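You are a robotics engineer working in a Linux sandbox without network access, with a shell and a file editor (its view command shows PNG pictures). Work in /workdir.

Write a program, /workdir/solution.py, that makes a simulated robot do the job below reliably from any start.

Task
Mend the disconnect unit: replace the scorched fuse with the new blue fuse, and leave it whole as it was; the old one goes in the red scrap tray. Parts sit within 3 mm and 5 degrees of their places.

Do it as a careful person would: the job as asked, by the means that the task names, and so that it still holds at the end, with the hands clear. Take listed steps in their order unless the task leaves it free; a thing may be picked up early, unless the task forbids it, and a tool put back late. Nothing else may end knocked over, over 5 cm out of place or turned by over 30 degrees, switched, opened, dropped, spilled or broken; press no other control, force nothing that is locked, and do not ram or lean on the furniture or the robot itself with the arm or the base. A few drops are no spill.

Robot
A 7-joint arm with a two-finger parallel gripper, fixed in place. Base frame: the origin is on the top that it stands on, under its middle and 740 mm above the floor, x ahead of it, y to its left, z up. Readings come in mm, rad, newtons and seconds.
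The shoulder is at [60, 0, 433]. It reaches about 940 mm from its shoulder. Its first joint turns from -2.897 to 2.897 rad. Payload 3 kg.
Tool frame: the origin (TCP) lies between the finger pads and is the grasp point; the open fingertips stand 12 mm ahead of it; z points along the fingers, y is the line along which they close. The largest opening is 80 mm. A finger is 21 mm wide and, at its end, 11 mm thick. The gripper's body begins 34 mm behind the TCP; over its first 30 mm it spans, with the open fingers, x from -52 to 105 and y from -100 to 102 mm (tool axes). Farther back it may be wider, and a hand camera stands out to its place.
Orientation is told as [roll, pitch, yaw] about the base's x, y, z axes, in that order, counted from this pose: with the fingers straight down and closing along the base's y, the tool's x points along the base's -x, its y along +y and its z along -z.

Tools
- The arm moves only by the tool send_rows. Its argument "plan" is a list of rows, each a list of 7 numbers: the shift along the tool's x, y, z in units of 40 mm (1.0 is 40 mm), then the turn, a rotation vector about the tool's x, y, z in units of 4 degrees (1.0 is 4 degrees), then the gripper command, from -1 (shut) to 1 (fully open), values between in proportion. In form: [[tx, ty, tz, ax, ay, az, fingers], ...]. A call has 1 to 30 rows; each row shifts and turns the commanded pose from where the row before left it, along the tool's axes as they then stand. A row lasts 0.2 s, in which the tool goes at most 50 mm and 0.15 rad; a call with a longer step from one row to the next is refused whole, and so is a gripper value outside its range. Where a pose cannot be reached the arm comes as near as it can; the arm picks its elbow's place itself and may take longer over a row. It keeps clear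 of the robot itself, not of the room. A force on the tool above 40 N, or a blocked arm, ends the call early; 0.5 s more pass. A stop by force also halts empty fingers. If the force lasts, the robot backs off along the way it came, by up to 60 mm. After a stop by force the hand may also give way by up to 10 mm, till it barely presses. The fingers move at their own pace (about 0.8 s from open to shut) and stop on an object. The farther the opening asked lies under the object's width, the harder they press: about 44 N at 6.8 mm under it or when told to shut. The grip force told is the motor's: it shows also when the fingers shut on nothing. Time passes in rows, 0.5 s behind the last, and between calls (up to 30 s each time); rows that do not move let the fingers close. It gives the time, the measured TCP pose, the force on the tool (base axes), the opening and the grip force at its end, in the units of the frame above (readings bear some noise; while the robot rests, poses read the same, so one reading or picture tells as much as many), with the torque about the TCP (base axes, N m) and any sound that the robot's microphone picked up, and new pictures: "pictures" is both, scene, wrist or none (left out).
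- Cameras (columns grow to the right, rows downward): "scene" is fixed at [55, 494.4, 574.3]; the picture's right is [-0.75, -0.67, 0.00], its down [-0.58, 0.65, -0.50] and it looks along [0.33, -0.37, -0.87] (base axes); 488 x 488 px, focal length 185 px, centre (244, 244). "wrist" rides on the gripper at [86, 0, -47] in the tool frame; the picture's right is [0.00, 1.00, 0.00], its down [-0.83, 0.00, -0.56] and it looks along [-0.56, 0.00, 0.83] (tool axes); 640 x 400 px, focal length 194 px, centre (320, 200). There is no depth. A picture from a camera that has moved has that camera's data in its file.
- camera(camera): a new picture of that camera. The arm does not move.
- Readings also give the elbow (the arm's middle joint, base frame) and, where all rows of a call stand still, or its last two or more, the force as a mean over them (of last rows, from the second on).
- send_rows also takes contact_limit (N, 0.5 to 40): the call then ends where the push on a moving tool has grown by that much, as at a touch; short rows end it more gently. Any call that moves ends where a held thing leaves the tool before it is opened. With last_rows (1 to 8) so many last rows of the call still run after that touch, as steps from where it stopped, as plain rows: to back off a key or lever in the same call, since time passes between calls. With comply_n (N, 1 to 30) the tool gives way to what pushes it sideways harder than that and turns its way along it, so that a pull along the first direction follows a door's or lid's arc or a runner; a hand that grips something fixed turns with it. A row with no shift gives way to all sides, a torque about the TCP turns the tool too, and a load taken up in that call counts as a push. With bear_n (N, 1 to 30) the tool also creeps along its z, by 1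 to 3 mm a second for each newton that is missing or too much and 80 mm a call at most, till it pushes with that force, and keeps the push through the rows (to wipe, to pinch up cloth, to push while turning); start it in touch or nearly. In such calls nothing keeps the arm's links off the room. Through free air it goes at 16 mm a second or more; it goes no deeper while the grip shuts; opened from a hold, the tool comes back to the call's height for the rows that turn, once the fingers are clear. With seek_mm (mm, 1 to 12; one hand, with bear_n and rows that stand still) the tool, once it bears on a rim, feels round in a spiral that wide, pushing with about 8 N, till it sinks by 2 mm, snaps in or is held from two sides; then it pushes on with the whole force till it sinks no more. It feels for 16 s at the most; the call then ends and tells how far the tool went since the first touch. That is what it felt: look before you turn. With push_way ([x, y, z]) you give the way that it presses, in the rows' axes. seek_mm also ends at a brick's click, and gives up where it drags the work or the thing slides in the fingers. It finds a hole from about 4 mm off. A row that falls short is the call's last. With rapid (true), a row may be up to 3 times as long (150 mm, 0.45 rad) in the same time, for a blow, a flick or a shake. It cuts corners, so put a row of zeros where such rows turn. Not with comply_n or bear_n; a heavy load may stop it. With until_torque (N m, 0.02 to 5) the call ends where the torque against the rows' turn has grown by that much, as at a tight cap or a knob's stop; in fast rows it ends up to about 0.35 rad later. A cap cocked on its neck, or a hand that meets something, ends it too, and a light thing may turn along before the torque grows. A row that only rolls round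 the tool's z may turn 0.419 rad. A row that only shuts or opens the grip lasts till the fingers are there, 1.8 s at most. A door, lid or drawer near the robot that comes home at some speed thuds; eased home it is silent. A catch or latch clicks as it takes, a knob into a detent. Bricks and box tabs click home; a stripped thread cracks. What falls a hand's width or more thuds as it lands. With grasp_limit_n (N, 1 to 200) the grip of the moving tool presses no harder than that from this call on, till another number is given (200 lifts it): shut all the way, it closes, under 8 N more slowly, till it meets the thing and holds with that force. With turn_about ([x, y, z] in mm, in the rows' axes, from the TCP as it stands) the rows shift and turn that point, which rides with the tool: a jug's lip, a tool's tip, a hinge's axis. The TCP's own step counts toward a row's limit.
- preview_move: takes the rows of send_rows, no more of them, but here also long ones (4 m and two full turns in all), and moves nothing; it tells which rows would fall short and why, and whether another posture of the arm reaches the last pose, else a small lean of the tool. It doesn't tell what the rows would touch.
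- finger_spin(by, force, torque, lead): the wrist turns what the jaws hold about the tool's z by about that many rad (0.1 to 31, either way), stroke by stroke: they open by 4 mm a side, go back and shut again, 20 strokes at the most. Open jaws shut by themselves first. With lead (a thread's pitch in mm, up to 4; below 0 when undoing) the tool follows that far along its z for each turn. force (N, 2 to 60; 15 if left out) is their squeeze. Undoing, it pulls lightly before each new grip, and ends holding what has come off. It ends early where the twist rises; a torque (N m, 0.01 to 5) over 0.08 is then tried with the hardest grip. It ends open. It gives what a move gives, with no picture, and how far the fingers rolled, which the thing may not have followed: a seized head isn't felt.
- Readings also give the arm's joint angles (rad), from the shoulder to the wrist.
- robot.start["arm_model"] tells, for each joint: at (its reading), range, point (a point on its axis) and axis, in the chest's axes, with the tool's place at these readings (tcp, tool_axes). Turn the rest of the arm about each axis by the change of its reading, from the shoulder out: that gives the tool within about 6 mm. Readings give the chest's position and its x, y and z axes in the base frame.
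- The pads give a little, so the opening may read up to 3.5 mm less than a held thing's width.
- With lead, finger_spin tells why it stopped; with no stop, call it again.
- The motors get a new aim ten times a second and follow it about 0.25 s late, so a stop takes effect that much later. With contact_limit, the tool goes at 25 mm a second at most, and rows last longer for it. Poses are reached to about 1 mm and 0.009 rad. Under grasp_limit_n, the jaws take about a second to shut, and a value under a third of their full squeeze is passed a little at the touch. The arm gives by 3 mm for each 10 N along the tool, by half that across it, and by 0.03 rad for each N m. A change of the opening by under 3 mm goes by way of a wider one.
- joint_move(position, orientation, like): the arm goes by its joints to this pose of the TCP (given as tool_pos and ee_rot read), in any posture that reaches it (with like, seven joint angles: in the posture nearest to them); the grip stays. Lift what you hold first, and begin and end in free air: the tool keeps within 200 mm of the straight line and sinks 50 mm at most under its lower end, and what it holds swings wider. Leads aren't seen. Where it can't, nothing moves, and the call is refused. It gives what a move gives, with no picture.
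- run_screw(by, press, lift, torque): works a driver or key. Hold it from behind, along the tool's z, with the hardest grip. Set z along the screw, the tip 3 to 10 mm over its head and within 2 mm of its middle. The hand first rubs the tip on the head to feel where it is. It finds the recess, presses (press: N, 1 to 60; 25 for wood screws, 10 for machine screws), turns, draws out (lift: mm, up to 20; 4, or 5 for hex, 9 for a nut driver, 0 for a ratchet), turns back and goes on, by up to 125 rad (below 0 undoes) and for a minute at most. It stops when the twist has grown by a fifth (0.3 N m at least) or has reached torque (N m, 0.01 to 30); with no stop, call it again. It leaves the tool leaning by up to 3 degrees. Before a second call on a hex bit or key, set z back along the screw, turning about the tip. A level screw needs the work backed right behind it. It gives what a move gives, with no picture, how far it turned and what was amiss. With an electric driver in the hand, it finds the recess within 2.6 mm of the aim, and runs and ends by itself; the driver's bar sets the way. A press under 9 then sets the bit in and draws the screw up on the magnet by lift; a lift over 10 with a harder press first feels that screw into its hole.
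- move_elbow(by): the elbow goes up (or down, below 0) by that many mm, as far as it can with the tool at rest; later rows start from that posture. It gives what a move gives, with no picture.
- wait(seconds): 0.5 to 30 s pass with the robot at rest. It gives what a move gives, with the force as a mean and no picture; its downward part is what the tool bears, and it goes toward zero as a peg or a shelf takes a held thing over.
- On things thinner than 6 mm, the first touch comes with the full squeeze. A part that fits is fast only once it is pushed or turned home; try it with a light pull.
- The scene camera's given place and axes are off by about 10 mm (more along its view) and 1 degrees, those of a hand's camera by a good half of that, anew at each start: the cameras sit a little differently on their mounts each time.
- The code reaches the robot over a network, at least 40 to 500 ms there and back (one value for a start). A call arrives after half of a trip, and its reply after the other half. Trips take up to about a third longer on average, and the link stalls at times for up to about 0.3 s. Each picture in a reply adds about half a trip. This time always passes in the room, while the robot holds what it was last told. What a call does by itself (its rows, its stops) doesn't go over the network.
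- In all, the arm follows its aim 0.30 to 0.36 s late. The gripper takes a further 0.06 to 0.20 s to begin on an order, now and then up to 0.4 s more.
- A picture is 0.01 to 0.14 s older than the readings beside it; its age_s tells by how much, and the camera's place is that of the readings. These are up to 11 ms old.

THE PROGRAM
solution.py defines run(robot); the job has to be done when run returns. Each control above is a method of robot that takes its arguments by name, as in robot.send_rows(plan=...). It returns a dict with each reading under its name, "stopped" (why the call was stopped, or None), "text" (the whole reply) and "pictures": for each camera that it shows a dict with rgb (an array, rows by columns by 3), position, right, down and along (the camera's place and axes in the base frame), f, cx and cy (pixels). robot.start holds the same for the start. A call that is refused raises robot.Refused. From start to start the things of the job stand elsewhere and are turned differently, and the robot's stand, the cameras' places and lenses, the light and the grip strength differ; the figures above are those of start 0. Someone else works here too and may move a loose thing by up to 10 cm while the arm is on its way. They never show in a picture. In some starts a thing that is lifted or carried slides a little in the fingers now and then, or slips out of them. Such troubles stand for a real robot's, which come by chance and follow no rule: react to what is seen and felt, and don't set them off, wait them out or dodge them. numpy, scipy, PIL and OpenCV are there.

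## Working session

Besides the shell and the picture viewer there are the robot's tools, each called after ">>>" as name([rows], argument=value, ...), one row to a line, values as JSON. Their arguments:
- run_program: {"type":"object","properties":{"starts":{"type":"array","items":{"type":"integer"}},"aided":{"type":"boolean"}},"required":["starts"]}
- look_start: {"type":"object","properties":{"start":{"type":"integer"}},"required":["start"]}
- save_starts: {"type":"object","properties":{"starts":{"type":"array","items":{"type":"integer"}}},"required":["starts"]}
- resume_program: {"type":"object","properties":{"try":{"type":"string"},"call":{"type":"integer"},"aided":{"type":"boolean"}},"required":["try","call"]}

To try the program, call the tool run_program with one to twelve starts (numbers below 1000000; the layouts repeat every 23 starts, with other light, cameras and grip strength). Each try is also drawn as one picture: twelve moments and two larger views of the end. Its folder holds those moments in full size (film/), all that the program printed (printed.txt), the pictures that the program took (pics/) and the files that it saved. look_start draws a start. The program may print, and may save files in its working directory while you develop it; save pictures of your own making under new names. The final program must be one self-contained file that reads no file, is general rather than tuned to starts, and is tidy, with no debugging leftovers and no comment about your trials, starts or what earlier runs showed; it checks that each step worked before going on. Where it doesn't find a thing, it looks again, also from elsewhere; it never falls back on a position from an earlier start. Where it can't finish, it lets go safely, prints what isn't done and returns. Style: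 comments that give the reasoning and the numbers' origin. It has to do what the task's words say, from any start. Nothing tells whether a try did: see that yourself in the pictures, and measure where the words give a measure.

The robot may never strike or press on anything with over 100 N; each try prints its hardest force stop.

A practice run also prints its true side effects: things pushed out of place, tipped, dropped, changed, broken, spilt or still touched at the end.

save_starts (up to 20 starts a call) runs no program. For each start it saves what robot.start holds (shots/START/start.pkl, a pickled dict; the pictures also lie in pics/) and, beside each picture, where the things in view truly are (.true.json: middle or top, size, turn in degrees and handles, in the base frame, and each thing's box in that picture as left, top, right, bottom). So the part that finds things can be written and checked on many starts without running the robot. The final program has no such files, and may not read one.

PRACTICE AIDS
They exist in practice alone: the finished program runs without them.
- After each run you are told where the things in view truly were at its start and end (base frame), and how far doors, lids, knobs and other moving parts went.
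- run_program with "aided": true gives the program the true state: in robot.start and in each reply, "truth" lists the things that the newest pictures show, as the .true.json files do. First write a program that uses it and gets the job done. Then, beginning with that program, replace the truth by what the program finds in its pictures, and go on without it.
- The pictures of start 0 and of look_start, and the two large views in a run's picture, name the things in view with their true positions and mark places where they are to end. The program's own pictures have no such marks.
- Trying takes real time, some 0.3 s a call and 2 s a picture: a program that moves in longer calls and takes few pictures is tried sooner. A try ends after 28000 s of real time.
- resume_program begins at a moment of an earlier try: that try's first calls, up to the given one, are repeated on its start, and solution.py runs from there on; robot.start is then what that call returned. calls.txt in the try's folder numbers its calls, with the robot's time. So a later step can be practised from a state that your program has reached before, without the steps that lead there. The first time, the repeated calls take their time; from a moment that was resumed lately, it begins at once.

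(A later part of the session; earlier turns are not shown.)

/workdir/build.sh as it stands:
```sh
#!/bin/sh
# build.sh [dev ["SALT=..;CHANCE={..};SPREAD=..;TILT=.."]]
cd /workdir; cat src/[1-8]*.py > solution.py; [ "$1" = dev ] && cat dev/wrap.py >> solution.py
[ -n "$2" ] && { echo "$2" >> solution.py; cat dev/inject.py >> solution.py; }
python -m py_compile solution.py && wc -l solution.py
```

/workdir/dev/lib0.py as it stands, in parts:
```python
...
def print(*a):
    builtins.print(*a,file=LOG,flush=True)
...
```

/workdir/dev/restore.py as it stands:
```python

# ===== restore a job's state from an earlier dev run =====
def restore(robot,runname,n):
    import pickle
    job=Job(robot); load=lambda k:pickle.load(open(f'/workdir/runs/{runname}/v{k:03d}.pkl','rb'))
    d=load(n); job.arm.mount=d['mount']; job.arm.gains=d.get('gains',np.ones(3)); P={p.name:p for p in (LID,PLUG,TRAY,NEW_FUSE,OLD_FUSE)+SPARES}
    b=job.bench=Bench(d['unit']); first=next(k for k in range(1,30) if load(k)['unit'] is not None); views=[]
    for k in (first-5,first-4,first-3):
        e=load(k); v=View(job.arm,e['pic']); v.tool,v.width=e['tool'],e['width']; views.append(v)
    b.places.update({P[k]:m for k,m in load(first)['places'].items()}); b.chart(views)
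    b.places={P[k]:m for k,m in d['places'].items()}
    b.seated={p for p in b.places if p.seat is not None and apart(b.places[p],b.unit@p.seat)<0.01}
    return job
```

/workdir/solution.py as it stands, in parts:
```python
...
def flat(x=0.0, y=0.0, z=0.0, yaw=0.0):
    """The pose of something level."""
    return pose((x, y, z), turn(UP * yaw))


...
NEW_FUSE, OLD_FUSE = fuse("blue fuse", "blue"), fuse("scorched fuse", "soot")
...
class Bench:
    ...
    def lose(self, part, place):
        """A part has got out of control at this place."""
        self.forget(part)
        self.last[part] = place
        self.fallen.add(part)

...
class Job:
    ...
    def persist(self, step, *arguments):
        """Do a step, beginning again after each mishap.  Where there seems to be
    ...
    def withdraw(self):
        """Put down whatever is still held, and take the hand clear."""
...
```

```bash
cd /workdir; python3 dev/stat.py 039 | cut -c1-200 | awk '/start(63|64|69|71|60)/{p=1} /start(68|70|72)/{p=0} p' | head -130
```

```text
039_start60 845.5 c264  end; real 1156 cpu 227
       84.6 c21  INJECT service plug [-21.68 -56.07 0. ] [ -0.16 -12.33 0. ] 119.2749575932073
      145.1 c36  find_fallen support 0.84
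      145.1 c36  -> at [ 4. -128. 9.] [ 4.4 -99.9 21.8 108.1 -2.9 -1.8] truth-est [-0.4 -0.5 0.7] yaw 0.9 tilt 109 vs 108
      170.7 c42  -> cost 142 w 52.0 spare 18 roll 0 tool in part [ 0. 7.6 16. -82.4 82.4 59.7]
      182.0 c46  service plug False hold [ 17.5  -0.   35.3  82.6 -82.6 -59.6] truth-est [-0.  -0.6
      268.7 c71  find_fallen support 0.80
      268.7 c71  -> at [-372. -28. 15.] [-350.8 -21.9 21.3 89.3 -67.5 -50.4] truth-est [ 0. -0.7 0.7] yaw 0.0 tilt 109 vs 106
      286.8 c73  -> cost 64 w 52.0 spare 18 roll 0 tool in part [ -0. 7.6 21. -55.8 55.8 76.9]
      298.1 c77  service plug False hold [ 17.9   0.   22.9  55.7 -55.7 -77. ] truth-est [-0.3 -0.7
      331.1 c88  -> True [285.7 215.6 26.8 48.9 37.5 -96.2] lean 54 left at 18
      403.3 c108 find_fallen support 1.00
      403.3 c108 -> at [285. 215. 25.] [285.5 216.7 0. 0. -0. 165.3] truth-est [-0.3 -0.4 -0. ] yaw -0.3
      504.1 c145 -> True [-24.9 150.7 31.7 6.2 -5.9 -2.7] lean 9 left at 9
      524.5 c151 INJECT blue fuse [ 1.26 -3.61 0. ] [-3.4 10.84 0. ] 111.13457131894158
      593.1 c166 find_fallen support 0.79
      593.1 c166 -> at [259. 39. 14.] [256.3 35.7 0. -0. 0. 55.9] truth-est [0.2 0.3 0. ] yaw 0.1
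      635.3 c172 -> cost 29 w 26.0 spare 18 roll 0.2 tool in part [ -8.3 0. 30.8 -0. -11.5 -0. ]
      646.3 c176 blue fuse False hold [ 2.6  0.  -9.1 -0.  11.6  0. ] truth-est [ 0.1  1.1 -0.8]
      665.7 c184 -> True [135.2 176. 30. 0. -11.6 -0. ] lean 12 left at 0
039_start63 1157.8 c287  end; real 1657 cpu 471
       97.4 c24  INJECT service plug [-27.27 -36.12 0. ] [ -5.14 -19.23 0. ] 111.49448815539903
      174.9 c42  find_fallen support 0.86
      174.9 c42  -> at [ 30. -121. 9.] [ 22.1 -93.5 21.8 107.4 12. 9.1] truth-est [-0.1 -0.3 1.3] yaw 0.1 tilt 109 vs 108
      199.8 c48  -> cost 141 w 52.0 spare 18 roll 0 tool in part [ 0. 7.6 16. -82.3 -82.3 -59.9]
      211.2 c52  service plug False hold [-17.9  -0.   35.6  82.3  82.3  59.9] truth-est [0.1 0.3 1
      314.8 c77  find_fallen support 0.79
      314.8 c77  -> at [407. -33. 14.] [ 413.6 -61.1 21.8 13.2 -131.1 -104.2] truth-est [-0.7 -2.7 0.9] yaw 0.5 tilt 109 vs 103
      341.1 c80  -> cost 63 w 52.0 spare 18 roll 0 tool in part [ -0. 7.2 21.4 -52.9 52.9 78.3]
      352.3 c84  service plug False hold [ 17.2   0.   24.   53.  -53.  -78.2] truth-est [-0.1 -2.7
      375.0 c92  -> True [102.9 140. 25.5 0. 50.4 -0. ] lean 50 left at 18
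      448.3 c110 find_fallen support 0.99
      448.3 c110 -> at [102. 141. 24.] [103.2 140.4 0. 0. 0. -93.3] truth-est [ 0.4 -0.1 0. ] yaw 0.3
      520.6 c133 INJECT scorched fuse [ 8.15 -28.25 0. ] [ -8.04 -12.92 0. ] 103.09548764009686
      594.7 c150 find_fallen support 0.72
      594.7 c150 -> at [-28. -32. 31.] [-27.3 -33.1 7.8 -1.9 -3.9 13. ] truth-est [0.8 0.5 2.2] yaw -0.1 tilt 5 vs 4
      639.7 c153 -> cost 38 w 50.0 spare 10 roll 0 tool in part [ -0. 2.8 33. -7.1 -7.1 -89.8]
      649.4 c157 Mishap('the fingers missed the scorched fuse')
      718.0 c169 find_fallen support 0.74
      718.0 c169 -> at [-29. -32. 33.] [-27.2 -32.8 8.5 -0.9 -4.9 13.4] truth-est [-0. 0.7 1.5] yaw -0.5 tilt 5 vs 5
      766.0 c172 -> cost 46 w 50.0 spare 18 roll 0.2 tool in part [ 0. 3.1 33.1 -7.9 -7.9 -89.8]
      775.7 c176 Mishap('the fingers missed the scorched fuse')
      844.7 c189 find_fallen support 0.73
      844.7 c189 -> at [-33. -32. 29.] [-31. -30.6 8.2 0.7 -5.1 8.6] truth-est [-0.4 -0. 1.9] yaw 0.4 tilt 4 vs 5
      879.1 c192 -> cost 37 w 50.0 spare 18 roll 0 tool in part [ 0. -1.1 34.3 -9.3 -9.3 -89.7]
      890.2 c196 scorched fuse False hold [ -8.1  -0.  -11.7   9.4   9.4  89.6] truth-est [-0.1  0.2
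     STOP  907.0 c202 scorched fuse
      909.0 c203 scorched fuse False [-114.   155.    41.9    9.5    0.    89.4] lean 9 False
      990.4 c220 -> True [-112.2 155. 41.9 9.5 0. 89.6] lean 9 left at 9
039_start64 1454.8 c332  end; real 2094 cpu 654
      170.3 c50  INJECT scorched fuse [41.06 69.7 0. ] [ 18.31 -22.35 0. ] 96.1636855551363
      247.7 c68  find_fallen support 0.75
      247.7 c68  -> at [ 12. -35. 39.] [ 9.3 -48.9 33.1 -92.4 -11.9 -31.7] truth-est [ 0.3 -0.1 0.3] yaw -0.7 tilt 90 vs 92
      304.4 c70  -> cost 55 w 30.0 spare 10 roll 0.2 tool in part [ 8.8 -28.1 15. 86.1 30.7 30.7]
      317.2 c75  Mishap('the fingers missed the scorched fuse')
      373.2 c84  find_fallen support 0.59
      373.2 c84  -> at [ 15. -38. 43.] [ 19. -33.5 19.1 14.7 -28.4 0. ] truth-est [-0.4 0.5 1.4] yaw 2.9 tilt 78 vs 32
      406.0 c86  -> cost 23 w 26.0 spare 18 roll 0.2 tool in part [13.1 -0. 38.6 0. 29. -0. ]
      422.6 c91  Mishap('the fingers missed the scorched fuse')
      478.4 c100 find_fallen support 0.50
      478.4 c100 -> at [ 14. -38. 41.] False
      497.2 c103 find_fallen support 0.31
      497.2 c103 -> at [ 15. -42. 28.] False
      518.2 c106 find_fallen support 0.35
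      518.2 c106 -> at [ 12. -37. 32.] False
      581.7 c114 find_fallen support 0.68
      581.7 c114 -> at [ 13. -41. 26.] [ 12.7 -52.6 29.6 -77.8 -24.2 -19.3] truth-est [ 0.2 -1.1 0. ] yaw -0.7 tilt 79 vs 81
      629.0 c120 -> cost 43 w 30.0 spare 18 roll 0.2 tool in part [ 12.2 -22.1 15. 87.9 22.7 22.7]
      649.5 c127 Mishap('the scorched fuse does not come off')
      704.5 c135 find_fallen support 0.45
      704.5 c135 -> at [ 17. -38. 42.] False
      722.8 c138 find_fallen support 0.57
      722.8 c138 -> at [ 19. -43. 25.] [ 5.2 -40.5 45.6 -159.1 -2.1 -47. ] truth-est [-1.1 1.2 -0.6] yaw 3.0 tilt 80 vs 144
      743.0 c140 -> cost 23 w 26.0 spare 18 roll 0.2 tool in part [ 15.4 0. -8.3 -172.3 0. -51.9]
     STOP  747.5 c142 scorched fuse
      762.0 c146 Mishap('the fingers missed the scorched fuse')
      814.5 c158 find_fallen support 0.58
      814.5 c158 -> at [ 15. -38. 46.] [ 21.7 -34.1 22.4 8. -31.3 -2.1] truth-est [-2.6 -1.4 -0.6] yaw -0.2 tilt 85 vs 32
      839.6 c160 -> cost 31 w 26.0 spare 18 roll 0.2 tool in part [11.9 0. 44. -0. 42.9 0. ]
      852.0 c165 Mishap('the fingers missed the scorched fuse')
      907.8 c174 find_fallen support 0.74
      907.8 c174 -> at [ 10. -37. 43.] [ 10.4 -53. 32.9 -90.6 -17.2 -25.8] truth-est [ 0.2 -0.3 -0. ] yaw -0.8 tilt 87 vs 91
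      945.0 c176 -> cost 45 w 30.0 spare 18 roll 0.2 tool in part [ 17.1 -21.2 15. 86.2 30.4 30.4]
      960.3 c180 scorched fuse False hold [ -0.1 -15.   -4.6 -86.3 -30.3 -30.3] truth-est [-0.4  1.4
      982.5 c188 scorched fuse False False
     1050.6 c204 find_fallen support 0.86
     1050.6 c204 -> at [-24. 171. 25.] [-22.2 156.9 13. -89.9 -5.5 5.5] truth-est [-0.7 -4. 0.3] yaw -1.0 tilt 90 vs 90
     1070.2 c207 -> cost 9 w 26.0 spare 18 roll 0 tool in part [ -2.2 0. 25.9 -0. -11.5 -0. ]
     1083.7 c212 Mishap('the blue fuse slipped out of the fingers')
     1141.5 c223 find_fallen support 0.85
     1141.5 c223 -> at [332. -31. 15.] [329.4 -31.4 0. -0. 0. 78. ] truth-est [ 0.1 -0.6 0. ] yaw -0.0
     1271.0 c270 INJECT service plug [-56.66 54.43 0. ] [ 28.77 -12.5 0. ] 121.34000676548065
     1335.6 c289 find_fallen support 0.88
     1335.6 c289 -> at [267. 12. 13.] [266.2 41.4 20.9 104. -0.4 0.5] truth-est [-0.2 -0.9 1.7] yaw 0.9 tilt 109 vs 104
     1354.2 c292 -> cost 75 w 52.0 spare 18 roll 0 tool in part [ 0. 17.7 25.1 -54.1 54.1 77.7]
     1365.3 c296 service plug False hold [ 17.2   0.   11.6  54.  -54.  -77.7] truth-est [ 0.2 -1.4
     1394.2 c306 -> True [-461.9 -28. 29.6 0. 60.7 0. ] lean 61 left at 9
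     slide service plug: (0,15,0) (-1,24,0)
039_start69 1324.5 c400  end; real 1745 cpu 417
       87.2 c24  INJECT service plug [42.06 70.13 0. ] [25.16 5.18 0. ] 124.60535389468039
      153.6 c42  find_fallen support 0.88
      153.6 c42  -> at [172. 3. 15.] [ 166.1 -24.4 21.6 -106.8 12.4 -8.9] truth-est [-0.4 0.4 1.1] yaw -0.8 tilt 109 vs 107
      176.2 c48  -> cost 148 w 52.0 spare 10 roll 0 tool in part [ 0. -9.1 20.9 81.8 -81.8 60.2]
      186.5 c52  service plug False hold [-22.8  -0.   29.5 -81.9  81.9 -60.1] truth-est [0.6 3.9 1
      269.7 c74  find_fallen support 0.85
      269.7 c74  -> at [349. 73. 13.] [ 348.5 100.3 22.2 -0.5 -146.8 103.5] truth-est [-0.5 0.2 0.7] yaw 0.5 tilt 109 vs 110
      288.5 c77  -> cost 67 w 52.0 spare 18 roll 0 tool in part [ 0. -7.8 20.6 58.3 58.3 -75.6]
     DROP service plug at  299.5 c81  w 0.0 z 93.1
      302.1 c82  Mishap('the service plug slipped out of the fingers')
      354.6 c92  find_fallen support 0.86
      354.6 c92  -> at [335. 71. 11.] [ 330.7 98.7 21.3 -6.7 141.1 -106. ] truth-est [0.1 0.6 0.9] yaw 0.5 tilt 109 vs 106
      371.4 c95  -> cost 65 w 52.0 spare 18 roll 0 tool in part [ 0. -7.6 21. 55.7 55.7 -76.9]
      381.9 c99  service plug False hold [ 17.8   0.   24.4 -55.9 -55.9  76.8] truth-est [0.3 0.  1
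      401.2 c106 -> True [348. -8.4 25.7 -42.3 42.3 82.6] lean 54 left at 18
      454.4 c116 find_fallen support 0.89
      454.4 c116 -> at [354. -9. 19.] [348. -8.9 0. -0. 0. 179.9] truth-est [-0.9 0.1 -0. ] yaw 0.1
      479.8 c122 INJECT lid [14.94 27.6 0. ] [ 1.23 -3.64 0. ] 108.3845587011514
      548.1 c143 find_fallen support 0.93
      548.1 c143 -> at [-36. 21. 60.] [ 28.7 -19.7 46.8 3.9 0.1 -5.1] truth-est [ 0.3 -0.3 0.2] yaw 0.1 tilt 4 vs 4
      642.9 c176 INJECT blue fuse [-10.63 -8.2 0. ] [-49.89 -8.4 0. ] 91.3265313027114
      710.0 c191 find_fallen support 0.80
      710.0 c191 -> at [166. 32. 21.] [166.3 34.7 0. 0. -0. -34.1] truth-est [-0.5 -0. 0. ] yaw 0.1
      746.5 c196 -> cost 27 w 26.0 spare 5 roll 0 tool in part [-7.4 -0. 34. -0. 11.5 -0. ]
      756.6 c200 blue fuse False hold [ 11.8   0.   -8.8   0.  -11.2   0. ] truth-est [ 0.1 -0.4
      773.3 c207 -> True [126.4 116. 32.5 0. 11.2 0. ] lean 11 left at 0
      881.5 c252 INJECT service plug [ -4.54 -19.11 0. ] [-15.96 13.61 0. ] 130.72300411619008
      933.4 c270 find_fallen support 0.81
      933.4 c270 -> at [313. 89. 19.] [ 325.8 65.9 22.6 27. -135.6 -95.9] truth-est [ 0. -0.8 0.3] yaw 0.3 tilt 109 vs 110
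      951.3 c276 -> cost 141 w 52.0 spare 18 roll 0 tool in part [ 0. 7.4 15.8 -83.5 83.5 58.8]
      961.8 c280 service plug False hold [ 17.5   0.   35.6  83.2 -83.2 -59.1] truth-est [ 0.2 -0.7
```

```bash
cd /workdir; sed -n 66,78p runs/039_start70/log.txt | cut -c1-200; ./build.sh dev; cat dev/restore.py >> solution.py; cat >> solution.py <<'E'
def _run(robot):
    job=restore(robot,'039_start70',19); job.bench.lose(OLD_FUSE,job.bench.unit@flat(-60,10,60)); job.arm.opening=44
    try: job.persist(job.shift, OLD_FUSE, job.scrap, job.is_scrapped)
    except (Trouble,Mishap) as e: print(e)
    job.withdraw()
E
```

```text
 220.9 c64       -> True [248.3 262.1  26.1   0.1   0.4 -30. ] lean 0 left at 0
 220.9 c64     sight lid
 220.9 c64       view 18 drift 0.29 miss [ 0.7  0.4 -1.1  0.1 -0.1 -0. ]
 220.9 c64       -> True [252.3 260.2   0.    0.    0.  -30. ] truth-est [0.2 0.  0. ] yaw 0.0
 220.9 c64   take scorched fuse
 220.9 c64     approach scorched fuse
 230.3 c67       -> cost 0 w 26.0 spare 18 roll 0 tool in part [ 0.  0. 22.  0.  0.  0.]
 238.0 c70     ! None ['heard: pop'] F [-0.3  0.6 -1.6] w 25.6 z 54.1
 240.3 c71     check_hold
 240.3 c71       view 19 drift 0.30 miss [-0.1 -0.1 -0.3 -0.1  0.1 -0.2]
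 240.3 c71       -> True hold [ 0.4 -0.  -0.8 -0.   0.2  0. ] truth-est [-0.2  0.3  0.7] yaw -0.1 w 25.6 T (array([-0.3,  0.3,  7.1]), 0)
 240.3 c71   INJECT scorched fuse [-29.4   -8.75   0.  ] [ -6.32 -28.2    0.  ] 98.50068417735517
 251.6 c77   survey
1622 solution.py
```

>>> resume_program(try="039_start70", call=77, aided=true)

```text
start 70: the program ran to its end; ended at 392 s after 31 calls; force stops 0; side effects: none; picture: runs/042_start70/film.png
truly, at the start (base frame, mm): blue fuse middle [374.0, 443.0, 15.0], turned -98.0 degrees; grey lid middle [431.0, 247.0, 61.0], turned 45.0 degrees; orange service plug middle [499.0, 279.0, 63.0], turned 45.0 degrees; red scrap tray top [244.0, 239.0, 4.0], turned 46.0 degrees
truly, at the end (base frame, mm): blue fuse middle [374.0, 443.0, 15.0], turned -98.0 degrees; grey lid middle [425.0, 610.0, 17.0], turned 15.0 degrees; orange service plug middle [561.0, 423.0, 23.0], turned 135.0 degrees; scorched fuse middle [248.0, 248.0, 17.0], turned 45.0 degrees; red scrap tray top [244.0, 239.0, 4.0], turned 46.0 degrees; red scrap tray middle [244.0, 239.0, 18.0], turned 46.0 degrees; leaflet middle [83.0, 431.0, 133.0], turned 40.0 degrees; green fuse middle [523.0, 495.0, 15.0], turned 45.0 degrees; yellow fuse middle [636.0, 382.0, 15.0], turned 45.0 degrees
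The arm was stopped on its way; trying again.
```

```bash
cd /workdir; cp -r src /tmp/src_v8; ./build.sh dev
```

```text
1622 solution.py
```

>>> run_program(starts=[74,75,76,77,78,79,80,81,82,83,84,85], aided=true)

```text
start 74: the program ran to its end; ended at 345 s after 137 calls; force stops 0; side effects: none; picture: runs/043_start74/film.png
truly, at the start (base frame, mm): blue fuse middle [329.0, 545.0, 15.0], turned -66.0 degrees; grey lid middle [361.0, 318.0, 61.0], turned 45.0 degrees; orange service plug middle [428.0, 350.0, 63.0], turned 45.0 degrees; red scrap tray top [240.0, 431.0, 4.0], turned 39.0 degrees; red scrap tray middle [240.0, 431.0, 18.0], turned 39.0 degrees; leaflet middle [118.0, 614.0, 133.0], turned 34.0 degrees; green fuse middle [453.0, 566.0, 15.0], turned 45.0 degrees
truly, at the end (base frame, mm): grey lid middle [361.0, 318.0, 61.0], turned 45.0 degrees; orange service plug middle [428.0, 350.0, 63.0], turned 45.0 degrees; scorched fuse middle [241.0, 431.0, 19.0], turned 39.0 degrees; red scrap tray top [240.0, 431.0, 4.0], turned 39.0 degrees; yellow fuse middle [566.0, 452.0, 15.0], turned 45.0 degrees; red scrap tray middle [240.0, 431.0, 18.0], turned 39.0 degrees; green fuse middle [453.0, 566.0, 15.0], turned 45.0 degrees; leaflet middle [118.0, 614.0, 133.0], turned 34.0 degrees

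start 75: the program ran to its end; ended at 401 s after 141 calls; force stops 0; side effects: none; picture: runs/043_start75/film.png
truly, at the start (base frame, mm): blue fuse middle [372.0, 359.0, 15.0], turned -41.0 degrees; grey lid middle [431.0, 177.0, 61.0], turned 45.0 degrees; orange service plug middle [499.0, 209.0, 63.0], turned 45.0 degrees; red scrap tray top [229.0, 182.0, 4.0], turned 33.0 degrees; green fuse middle [523.0, 424.0, 15.0], turned 45.0 degrees; leaflet middle [107.0, 479.0, 133.0], turned 46.0 degrees; red scrap tray middle [229.0, 182.0, 18.0], turned 33.0 degrees; yellow fuse middle [636.0, 311.0, 15.0], turned 45.0 degrees
truly, at the end (base frame, mm): grey lid middle [431.0, 177.0, 61.0], turned 45.0 degrees; orange service plug middle [499.0, 209.0, 63.0], turned 45.0 degrees; scorched fuse middle [249.0, 196.0, 19.0], turned -147.0 degrees; red scrap tray top [229.0, 182.0, 4.0], turned 33.0 degrees; yellow fuse middle [636.0, 311.0, 15.0], turned 45.0 degrees; green fuse middle [523.0, 424.0, 15.0], turned 45.0 degrees; red scrap tray middle [229.0, 182.0, 18.0], turned 33.0 degrees

start 76: the program ran to its end; ended at 336 s after 126 calls; force stops 0; side effects: none; picture: runs/043_start76/film.png
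truly, at the start (base frame, mm): blue fuse middle [399.0, 371.0, 15.0], turned -23.0 degrees; grey lid middle [467.0, 212.0, 61.0], turned 45.0 degrees; orange service plug middle [534.0, 244.0, 63.0], turned 45.0 degrees; red scrap tray top [270.0, 241.0, 4.0], turned 42.0 degrees; green fuse middle [559.0, 460.0, 15.0], turned 45.0 degrees; yellow fuse middle [672.0, 346.0, 15.0], turned 45.0 degrees; red scrap tray middle [270.0, 241.0, 18.0], turned 42.0 degrees; leaflet middle [238.0, 538.0, 133.0], turned 30.0 degrees
truly, at the end (base frame, mm): grey lid middle [467.0, 212.0, 61.0], turned 45.0 degrees; orange service plug middle [534.0, 244.0, 63.0], turned 45.0 degrees; scorched fuse middle [279.0, 248.0, 19.0], turned 42.0 degrees; red scrap tray top [270.0, 241.0, 4.0], turned 42.0 degrees; yellow fuse middle [672.0, 346.0, 15.0], turned 45.0 degrees; green fuse middle [559.0, 460.0, 15.0], turned 45.0 degrees; red scrap tray middle [270.0, 241.0, 18.0], turned 42.0 degrees; leaflet middle [238.0, 538.0, 133.0], turned 30.0 degrees

start 77: the program ran to its end; ended at 359 s after 152 calls; force stops 0; side effects: none; picture: runs/043_start77/film.png
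truly, at the start (base frame, mm): blue fuse middle [481.0, 389.0, 15.0], turned -53.0 degrees; grey lid middle [502.0, 177.0, 61.0], turned 45.0 degrees; orange service plug middle [569.0, 208.0, 63.0], turned 45.0 degrees; red scrap tray top [332.0, 297.0, 4.0], turned 34.0 degrees; red scrap tray middle [332.0, 297.0, 18.0], turned 34.0 degrees; green fuse middle [594.0, 424.0, 15.0], turned 45.0 degrees; yellow fuse middle [707.0, 311.0, 15.0], turned 45.0 degrees; leaflet middle [304.0, 562.0, 133.0], turned 37.0 degrees
truly, at the end (base frame, mm): grey lid middle [502.0, 177.0, 61.0], turned 45.0 degrees; orange service plug middle [569.0, 208.0, 63.0], turned 45.0 degrees; scorched fuse middle [331.0, 296.0, 19.0], turned 34.0 degrees; red scrap tray top [332.0, 297.0, 4.0], turned 34.0 degrees; yellow fuse middle [707.0, 311.0, 15.0], turned 45.0 degrees; green fuse middle [594.0, 424.0, 15.0], turned 45.0 degrees; red scrap tray middle [332.0, 297.0, 18.0], turned 34.0 degrees

start 78: the program ran to its end; ended at 333 s after 111 calls; force stops 0; side effects: none; picture: runs/043_start78/film.png
truly, at the start (base frame, mm): blue fuse middle [334.0, 585.0, 15.0], turned 73.0 degrees; grey lid middle [230.0, 480.0, 61.0], turned 90.0 degrees; orange service plug middle [255.0, 550.0, 63.0], turned 90.0 degrees; red scrap tray top [61.0, 430.0, 4.0], turned 87.0 degrees; red scrap tray middle [61.0, 430.0, 18.0], turned 87.0 degrees; yellow fuse middle [280.0, 720.0, 15.0], turned 90.0 degrees; green fuse middle [120.0, 720.0, 15.0], turned 90.0 degrees
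truly, at the end (base frame, mm): grey lid middle [230.0, 480.0, 61.0], turned 90.0 degrees; orange service plug middle [255.0, 550.0, 63.0], turned 90.0 degrees; scorched fuse middle [61.0, 429.0, 19.0], turned 89.0 degrees; red scrap tray top [61.0, 430.0, 4.0], turned 87.0 degrees; yellow fuse middle [280.0, 720.0, 15.0], turned 90.0 degrees; green fuse middle [120.0, 720.0, 15.0], turned 90.0 degrees; red scrap tray middle [61.0, 430.0, 18.0], turned 87.0 degrees; leaflet middle [-118.0, 591.0, 133.0], turned 92.0 degrees

start 79: the program ran to its end; ended at 335 s after 129 calls; force stops 0; side effects: none; picture: runs/043_start79/film.png
truly, at the start (base frame, mm): blue fuse middle [261.0, 636.0, 15.0], turned -167.0 degrees; grey lid middle [180.0, 480.0, 61.0], turned 90.0 degrees; orange service plug middle [205.0, 550.0, 63.0], turned 90.0 degrees; red scrap tray top [41.0, 416.0, 4.0], turned 84.0 degrees; red scrap tray middle [41.0, 416.0, 18.0], turned 84.0 degrees; leaflet middle [-157.0, 438.0, 133.0], turned 92.0 degrees; green fuse middle [70.0, 720.0, 15.0], turned 90.0 degrees
truly, at the end (base frame, mm): grey lid middle [180.0, 480.0, 61.0], turned 90.0 degrees; orange service plug middle [205.0, 550.0, 63.0], turned 90.0 degrees; scorched fuse middle [41.0, 414.0, 19.0], turned 84.0 degrees; red scrap tray top [41.0, 416.0, 4.0], turned 84.0 degrees; yellow fuse middle [230.0, 720.0, 15.0], turned 90.0 degrees; red scrap tray middle [41.0, 416.0, 18.0], turned 84.0 degrees; green fuse middle [70.0, 720.0, 15.0], turned 90.0 degrees; leaflet middle [-157.0, 438.0, 133.0], turned 92.0 degrees

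start 80: the program ran to its end; ended at 341 s after 126 calls; force stops 0; side effects: none; picture: runs/043_start80/film.png
truly, at the start (base frame, mm): blue fuse middle [447.0, 230.0, 15.0], turned 169.0 degrees; grey lid middle [467.0, 71.0, 61.0], turned 45.0 degrees; orange service plug middle [534.0, 102.0, 63.0], turned 45.0 degrees; red scrap tray top [269.0, 117.0, 4.0], turned 29.0 degrees; red scrap tray middle [269.0, 117.0, 18.0], turned 29.0 degrees; yellow fuse middle [672.0, 205.0, 15.0], turned 45.0 degrees
truly, at the end (base frame, mm): grey lid middle [467.0, 71.0, 61.0], turned 45.0 degrees; orange service plug middle [534.0, 102.0, 63.0], turned 45.0 degrees; scorched fuse middle [279.0, 123.0, 19.0], turned -151.0 degrees; red scrap tray top [269.0, 117.0, 4.0], turned 29.0 degrees; yellow fuse middle [672.0, 205.0, 15.0], turned 45.0 degrees; green fuse middle [559.0, 318.0, 15.0], turned 45.0 degrees; red scrap tray middle [269.0, 117.0, 18.0], turned 29.0 degrees

start 81: the program ran to its end; ended at 355 s after 122 calls; force stops 0; side effects: none; picture: runs/043_start81/film.png
truly, at the start (base frame, mm): blue fuse middle [448.0, 408.0, 15.0], turned -97.0 degrees; grey lid middle [431.0, 247.0, 61.0], turned 45.0 degrees; orange service plug middle [499.0, 279.0, 63.0], turned 45.0 degrees; red scrap tray top [274.0, 298.0, 4.0], turned 36.0 degrees; red scrap tray middle [274.0, 298.0, 18.0], turned 36.0 degrees; yellow fuse middle [636.0, 382.0, 15.0], turned 45.0 degrees; green fuse middle [523.0, 495.0, 15.0], turned 45.0 degrees
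truly, at the end (base frame, mm): grey lid middle [431.0, 247.0, 61.0], turned 45.0 degrees; orange service plug middle [499.0, 279.0, 63.0], turned 45.0 degrees; scorched fuse middle [273.0, 298.0, 19.0], turned 36.0 degrees; red scrap tray top [274.0, 298.0, 4.0], turned 36.0 degrees; yellow fuse middle [636.0, 382.0, 15.0], turned 45.0 degrees; green fuse middle [523.0, 495.0, 15.0], turned 45.0 degrees; red scrap tray middle [274.0, 298.0, 18.0], turned 36.0 degrees; leaflet middle [247.0, 600.0, 133.0], turned 57.0 degrees

start 82: the program ran to its end; ended at 392 s after 145 calls; force stops 0; side effects: none; picture: runs/043_start82/film.png
truly, at the start (base frame, mm): blue fuse middle [599.0, 42.0, 15.0], turned -83.0 degrees; grey lid middle [537.0, 141.0, 61.0], turned 45.0 degrees; orange service plug middle [605.0, 173.0, 63.0], turned 45.0 degrees; red scrap tray top [392.0, 234.0, 4.0], turned 66.0 degrees; red scrap tray middle [392.0, 234.0, 18.0], turned 66.0 degrees
truly, at the end (base frame, mm): grey lid middle [537.0, 141.0, 61.0], turned 45.0 degrees; orange service plug middle [605.0, 173.0, 63.0], turned 46.0 degrees; scorched fuse middle [391.0, 234.0, 19.0], turned 67.0 degrees; red scrap tray top [392.0, 234.0, 4.0], turned 66.0 degrees; yellow fuse middle [743.0, 276.0, 15.0], turned 45.0 degrees; green fuse middle [629.0, 389.0, 15.0], turned 45.0 degrees; red scrap tray middle [392.0, 234.0, 18.0], turned 66.0 degrees; leaflet middle [343.0, 460.0, 133.0], turned 46.0 degrees

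start 83: the program ran to its end; ended at 378 s after 137 calls; force stops 0; side effects: none; picture: runs/043_start83/film.png
truly, at the start (base frame, mm): blue fuse middle [707.0, 354.0, 15.0], turned 76.0 degrees; grey lid middle [537.0, 141.0, 61.0], turned 45.0 degrees; orange service plug middle [605.0, 173.0, 63.0], turned 45.0 degrees; red scrap tray top [415.0, 233.0, 4.0], turned 42.0 degrees; red scrap tray middle [415.0, 233.0, 18.0], turned 42.0 degrees; green fuse middle [629.0, 389.0, 15.0], turned 45.0 degrees; leaflet middle [358.0, 490.0, 133.0], turned 59.0 degrees; yellow fuse middle [743.0, 276.0, 15.0], turned 45.0 degrees
truly, at the end (base frame, mm): grey lid middle [537.0, 141.0, 61.0], turned 45.0 degrees; orange service plug middle [605.0, 173.0, 63.0], turned 45.0 degrees; scorched fuse middle [415.0, 234.0, 19.0], turned 42.0 degrees; red scrap tray top [415.0, 233.0, 4.0], turned 42.0 degrees; yellow fuse middle [743.0, 276.0, 15.0], turned 45.0 degrees; red scrap tray middle [415.0, 233.0, 18.0], turned 42.0 degrees; green fuse middle [629.0, 389.0, 15.0], turned 45.0 degrees; leaflet middle [358.0, 490.0, 133.0], turned 59.0 degrees

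start 84: the program ran to its end; ended at 306 s after 111 calls; force stops 0; side effects: none; picture: runs/043_start84/film.png
truly, at the start (base frame, mm): blue fuse middle [603.0, 172.0, 15.0], turned 42.0 degrees; grey lid middle [467.0, 141.0, 61.0], turned 45.0 degrees; orange service plug middle [534.0, 173.0, 63.0], turned 45.0 degrees; red scrap tray top [288.0, 212.0, 4.0], turned 26.0 degrees
truly, at the end (base frame, mm): grey lid middle [467.0, 141.0, 61.0], turned 45.0 degrees; orange service plug middle [534.0, 173.0, 63.0], turned 45.0 degrees; scorched fuse middle [286.0, 211.0, 19.0], turned 25.0 degrees; red scrap tray top [288.0, 212.0, 4.0], turned 26.0 degrees; yellow fuse middle [672.0, 276.0, 15.0], turned 45.0 degrees; green fuse middle [559.0, 389.0, 15.0], turned 45.0 degrees; red scrap tray middle [288.0, 212.0, 18.0], turned 26.0 degrees; leaflet middle [237.0, 447.0, 133.0], turned 43.0 degrees

start 85: the program ran to its end; ended at 377 s after 137 calls; force stops 0; side effects: none; picture: runs/043_start85/film.png
truly, at the start (base frame, mm): blue fuse middle [293.0, 632.0, 15.0], turned -141.0 degrees; grey lid middle [330.0, 430.0, 61.0], turned 90.0 degrees; orange service plug middle [355.0, 500.0, 63.0], turned 90.0 degrees; red scrap tray top [156.0, 428.0, 4.0], turned 84.0 degrees; leaflet middle [-24.0, 466.0, 133.0], turned 88.0 degrees; red scrap tray middle [156.0, 428.0, 18.0], turned 84.0 degrees; green fuse middle [220.0, 670.0, 15.0], turned 90.0 degrees
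truly, at the end (base frame, mm): grey lid middle [330.0, 430.0, 61.0], turned 90.0 degrees; orange service plug middle [355.0, 500.0, 63.0], turned 90.0 degrees; scorched fuse middle [157.0, 427.0, 19.0], turned 84.0 degrees; red scrap tray top [156.0, 428.0, 4.0], turned 84.0 degrees; yellow fuse middle [380.0, 670.0, 15.0], turned 90.0 degrees; red scrap tray middle [156.0, 428.0, 18.0], turned 84.0 degrees; green fuse middle [220.0, 670.0, 15.0], turned 90.0 degrees; leaflet middle [-24.0, 466.0, 133.0], turned 88.0 degrees
```

```bash
cd /workdir; python3 dev/stat.py 043 | cut -c1-200; grep -h "press" -A1 runs/043_*/log.txt | grep -c "True"; grep -h -- "-> .*short" runs/043_*/log.txt | cut -c14-120 | head -40
```

```text
043_start74 344.7 c137  end; real 484 cpu 58
043_start75 401.3 c141  end; real 503 cpu 58
043_start76 336.4 c126  end; real 463 cpu 61
043_start77 359.3 c152  end; real 462 cpu 50
043_start78 333.2 c111  end; real 471 cpu 56
      190.2 c56  -> True [-50.9 168.4 30.4 6.2 -5.9 -3.3] lean 9 left at 8
      200.1 c58  -> cost 7 w 26.0 spare 10 roll 0 tool in part [ 5. -0. 22. 0. 0. 0.]
043_start79 334.6 c129  end; real 444 cpu 46
043_start80 341.2 c126  end; real 462 cpu 51
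     slide service plug: (-0,14,0) (-0,20,0)
043_start81 355.2 c122  end; real 470 cpu 56
043_start82 391.9 c145  end; real 485 cpu 53
043_start83 377.9 c137  end; real 482 cpu 52
      208.8 c68  -> True [-22.7 151.1 31. 6.2 -5.9 -2.6] lean 9 left at 8
043_start84 305.7 c111  end; real 452 cpu 56
      189.9 c60  -> cost 6 w 26.0 spare 18 roll 0 tool in part [ -11. -0. 22. -0. -0. -180.]
043_start85 377.2 c137  end; real 478 cpu 59
0
    -> True short [-0.3 -0.1 -0.4] F [ 0.69 -0.77 -3.75]
    -> True short [-0.   0.1 -0. ] F [-2.8  -3.24 16.91]
    -> True short [ 0.   0.  -0.8] F [-2.55 -2.2   5.77]
    -> True short [-0.2 -0.2 -0.2] F [ 0.63  0.88 -2.97]
    -> True short [-0.2  0.   0. ] F [-3.51 -0.84 16.48]
    -> True short [-0.1 -0.4 -0.7] F [-0.47  0.86  3.63]
    -> True short [-0.2 -0.4 -0.4] F [-2.13 -0.06  3.34]
    -> True short [0.2 0.  0.4] F [-4.07 -2.12 16.49]
    -> True short [-0.1  0.2 -0.6] F [-0.01  0.83  4.63]
    -> True short [ 0.1 -0.2 -0.2] F [-1.86 -1.08  3.71]
    -> True short [-0.4 -0.4 -0.2] F [-3.97 -0.25 15.33]
    -> True short [-0.3 -0.6 -0.4] F [-1.81 -0.92  3.55]
    -> True short [ 0.1 -0.1  0.3] F [ 0.63  0.01 -3.2 ]
    -> True short [0.1 0.4 0.1] F [-1.58 -3.77 15.77]
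    -> True short [ 0.2 -0.1 -0.7] F [-4.25 -0.18  5.42]
    -> True short [ 0.1 -0.4  0.1] F [-1.25  0.16  3.43]
    -> True short [ 0.2  0.3 -0. ] F [-2.45 -3.64 15.13]
    -> True short [ 0.2 -0.2 -0.9] F [-0.05  1.5  -1.41]
    -> True short [-0.2 -0.1  0.1] F [-2.22 -0.47 -2.28]
    -> True short [-0.2 -0.1 -0.1] F [-4.22 -2.16 16.64]
    -> True short [-0.2  0.2 -0.6] F [-1.59  1.53 -2.08]
    -> True short [-0.3 -0.2  0. ] F [-1.18  0.73  6.82]
    -> True short [-0.2 -0.6  0.4] F [-1.67 -2.98 16.1 ]
    -> True short [-0.  -0.4 -0.3] F [-1.96 -2.64  7.55]
    -> True short [-0.4 -0.1 -0.2] F [-0.74 -1.23  3.28]
    -> True short [-0.3 -0.4  0.5] F [-3.2  -1.22 16.68]
    -> True short [ 0.1  0.  -0.6] F [-1.72  0.1   3.24]
    -> True short [-0.3 -0.2 -0.6] F [-0.36 -1.04 -4.31]
    -> True short [-0.1  0.1  0.1] F [-5.27  0.23 17.2 ]
    -> True short [-0.7 -0.6 -0.7] F [-1.41 -1.08  3.84]
    -> True short [-0.3 -0.  -0.5] F [-2.94  0.72 -1.53]
    -> True short [-0.1  0.1 -0.2] F [-3.07 -2.16 17.48]
    -> True short [-0.  -0.  -0.8] F [-2.22 -1.52  4.52]
    -> True short [-0.2 -0.2 -0.5] F [-0.89  2.12 -3.43]
    -> True short [-0.2 -0.1  0.3] F [-2.03 -5.01 17.51]
    -> True short [ 0.1 -0.4 -0.3] F [ 1.59 -2.09  4.58]
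```

View /workdir/runs/043_start75/film.png

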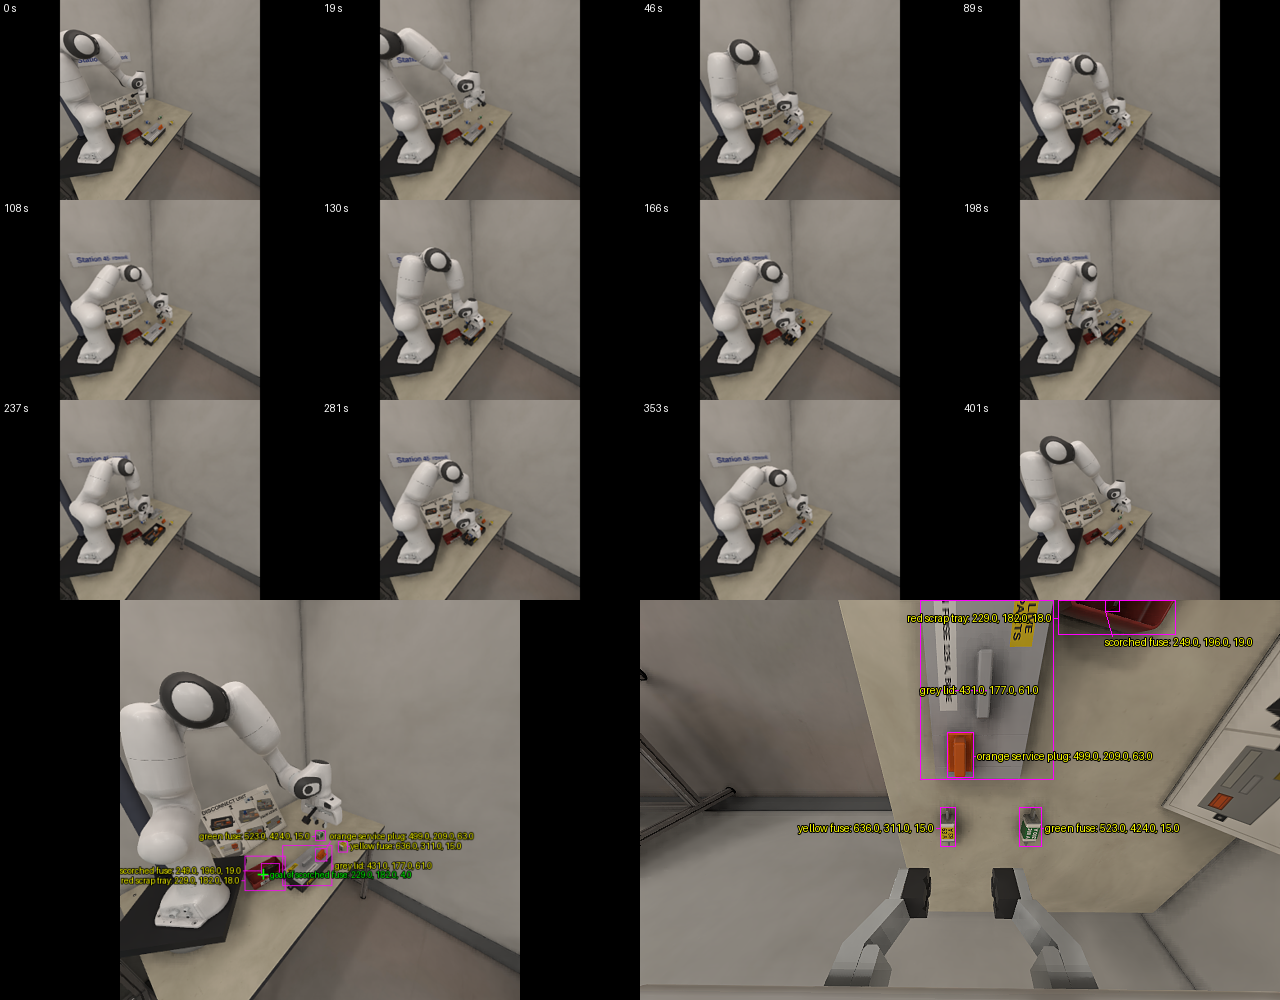

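```bash
cd /workdir; cat dev/benches.py dev/moved.py; ls my/*.pkl /tmp/*.pkl 2>/dev/null | head
```

```text
exec(open('/workdir/dev/v.py').read())
def runs_of(layout):
    return [r.split('/')[-1] for r in sorted(glob.glob('/workdir/runs/*_start*')) if int(r.split('start')[-1])%23==layout and os.path.exists(r+'/v012.pkl') and '013'<=r.split('/')[-1] and r.split('/')[-1][:3] not in ('035','036','037','018','019','020','021','022','025','026','027')]
def latest(s): return [r for r in runs_of(s%23) if s<23 or r.endswith(f'start{s}')][-1]
def bench_of(run):
    n=next(k for k in range(1,30) if L(run,k).d['unit'] is not None)
    v7=L(run,n); views=[L(run,k) for k in (n-5,n-4,n-3)]
    for v in views: v.arm.mount=v7.arm.mount
    b=Bench(v7.d['unit']); b.places={PARTS[k]:m for k,m in v7.d['places'].items()}
    if PLUG not in b.places: b.places[PLUG]=b.unit@PLUG.seat
    b.chart(views); return b,views
# offline: can each loose part still be taken after being moved by up to 10 cm?  moved.py layouts...
exec(open('/workdir/dev/benches.py').read())
import time
class FakeArm: way=Arm.way
def job_of(b):
    j=Job.__new__(Job); j.bench=b; j.held=None; j.missed=[]; j.arm=FakeArm(); j.arm.opening=32
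    j.arm.aim=j.above(b.unit,40,60,320,0); return j
rng=np.random.default_rng(1)
for s in list(map(int,sys.argv[1:])) or range(23):
    b,views=bench_of(latest(s)); t=time.time(); out=[s]
    if NEW_FUSE not in b.places: print(s,'no blue'); continue
    keep=[(b.places[NEW_FUSE],box(45,45,50))]
    lid=plan_parking(b,LID,LID.usual_hold,32,keep)[1]
    plug=plan_parking(b,PLUG,PLUG.usual_hold,32,keep+[(lid,box(120,70,50))])[1]
    b.seated-={PLUG,LID}; b.places[LID],b.places[PLUG]=lid,plug; j=job_of(b)
    out+=['lid',dd(b.unit,lid)[[0,1,5]].round()]
    for part in (NEW_FUSE,LID,PLUG):
        home=b.places[part]; n=bad=0; costs=[]; fails=[]
        for k in range(200):
            if n>=16: break
            w=rng.uniform(0,6.28); r=rng.uniform(50,100) if n else 0
            P=flat(r*np.cos(w),r*np.sin(w))@home@flat(yaw=rng.normal(0,0.1)*(n>0))
            pts=apply(P,part.points)
            if n and (b.gap(pts,skip=part).min()<5 or apply(inverse(b.unit),pts)[:,1].min()<b.front_edge): continue
            n+=1; b.places[part]=P
            try:
                g=j.grasp_for(part); assert j.route(aim_of(g).back(LOOK).eased()),'route'; costs.append(g.cost)
            except (Trouble,AssertionError) as e: bad+=1; fails.append((str(e)[:5],*dd(b.unit,P)[:2].round().astype(int).tolist()))
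        b.places[part]=home
        out+=['|',part.name[:4],f'{bad}/{n}','c0 %.0f max %.0f'%(costs[0],max(costs)),*fails[:3]]
        if part is not PLUG: b.places[part]=b.unit@part.seat
    print(*out,'%.0fs'%(time.time()-t),flush=True)
```

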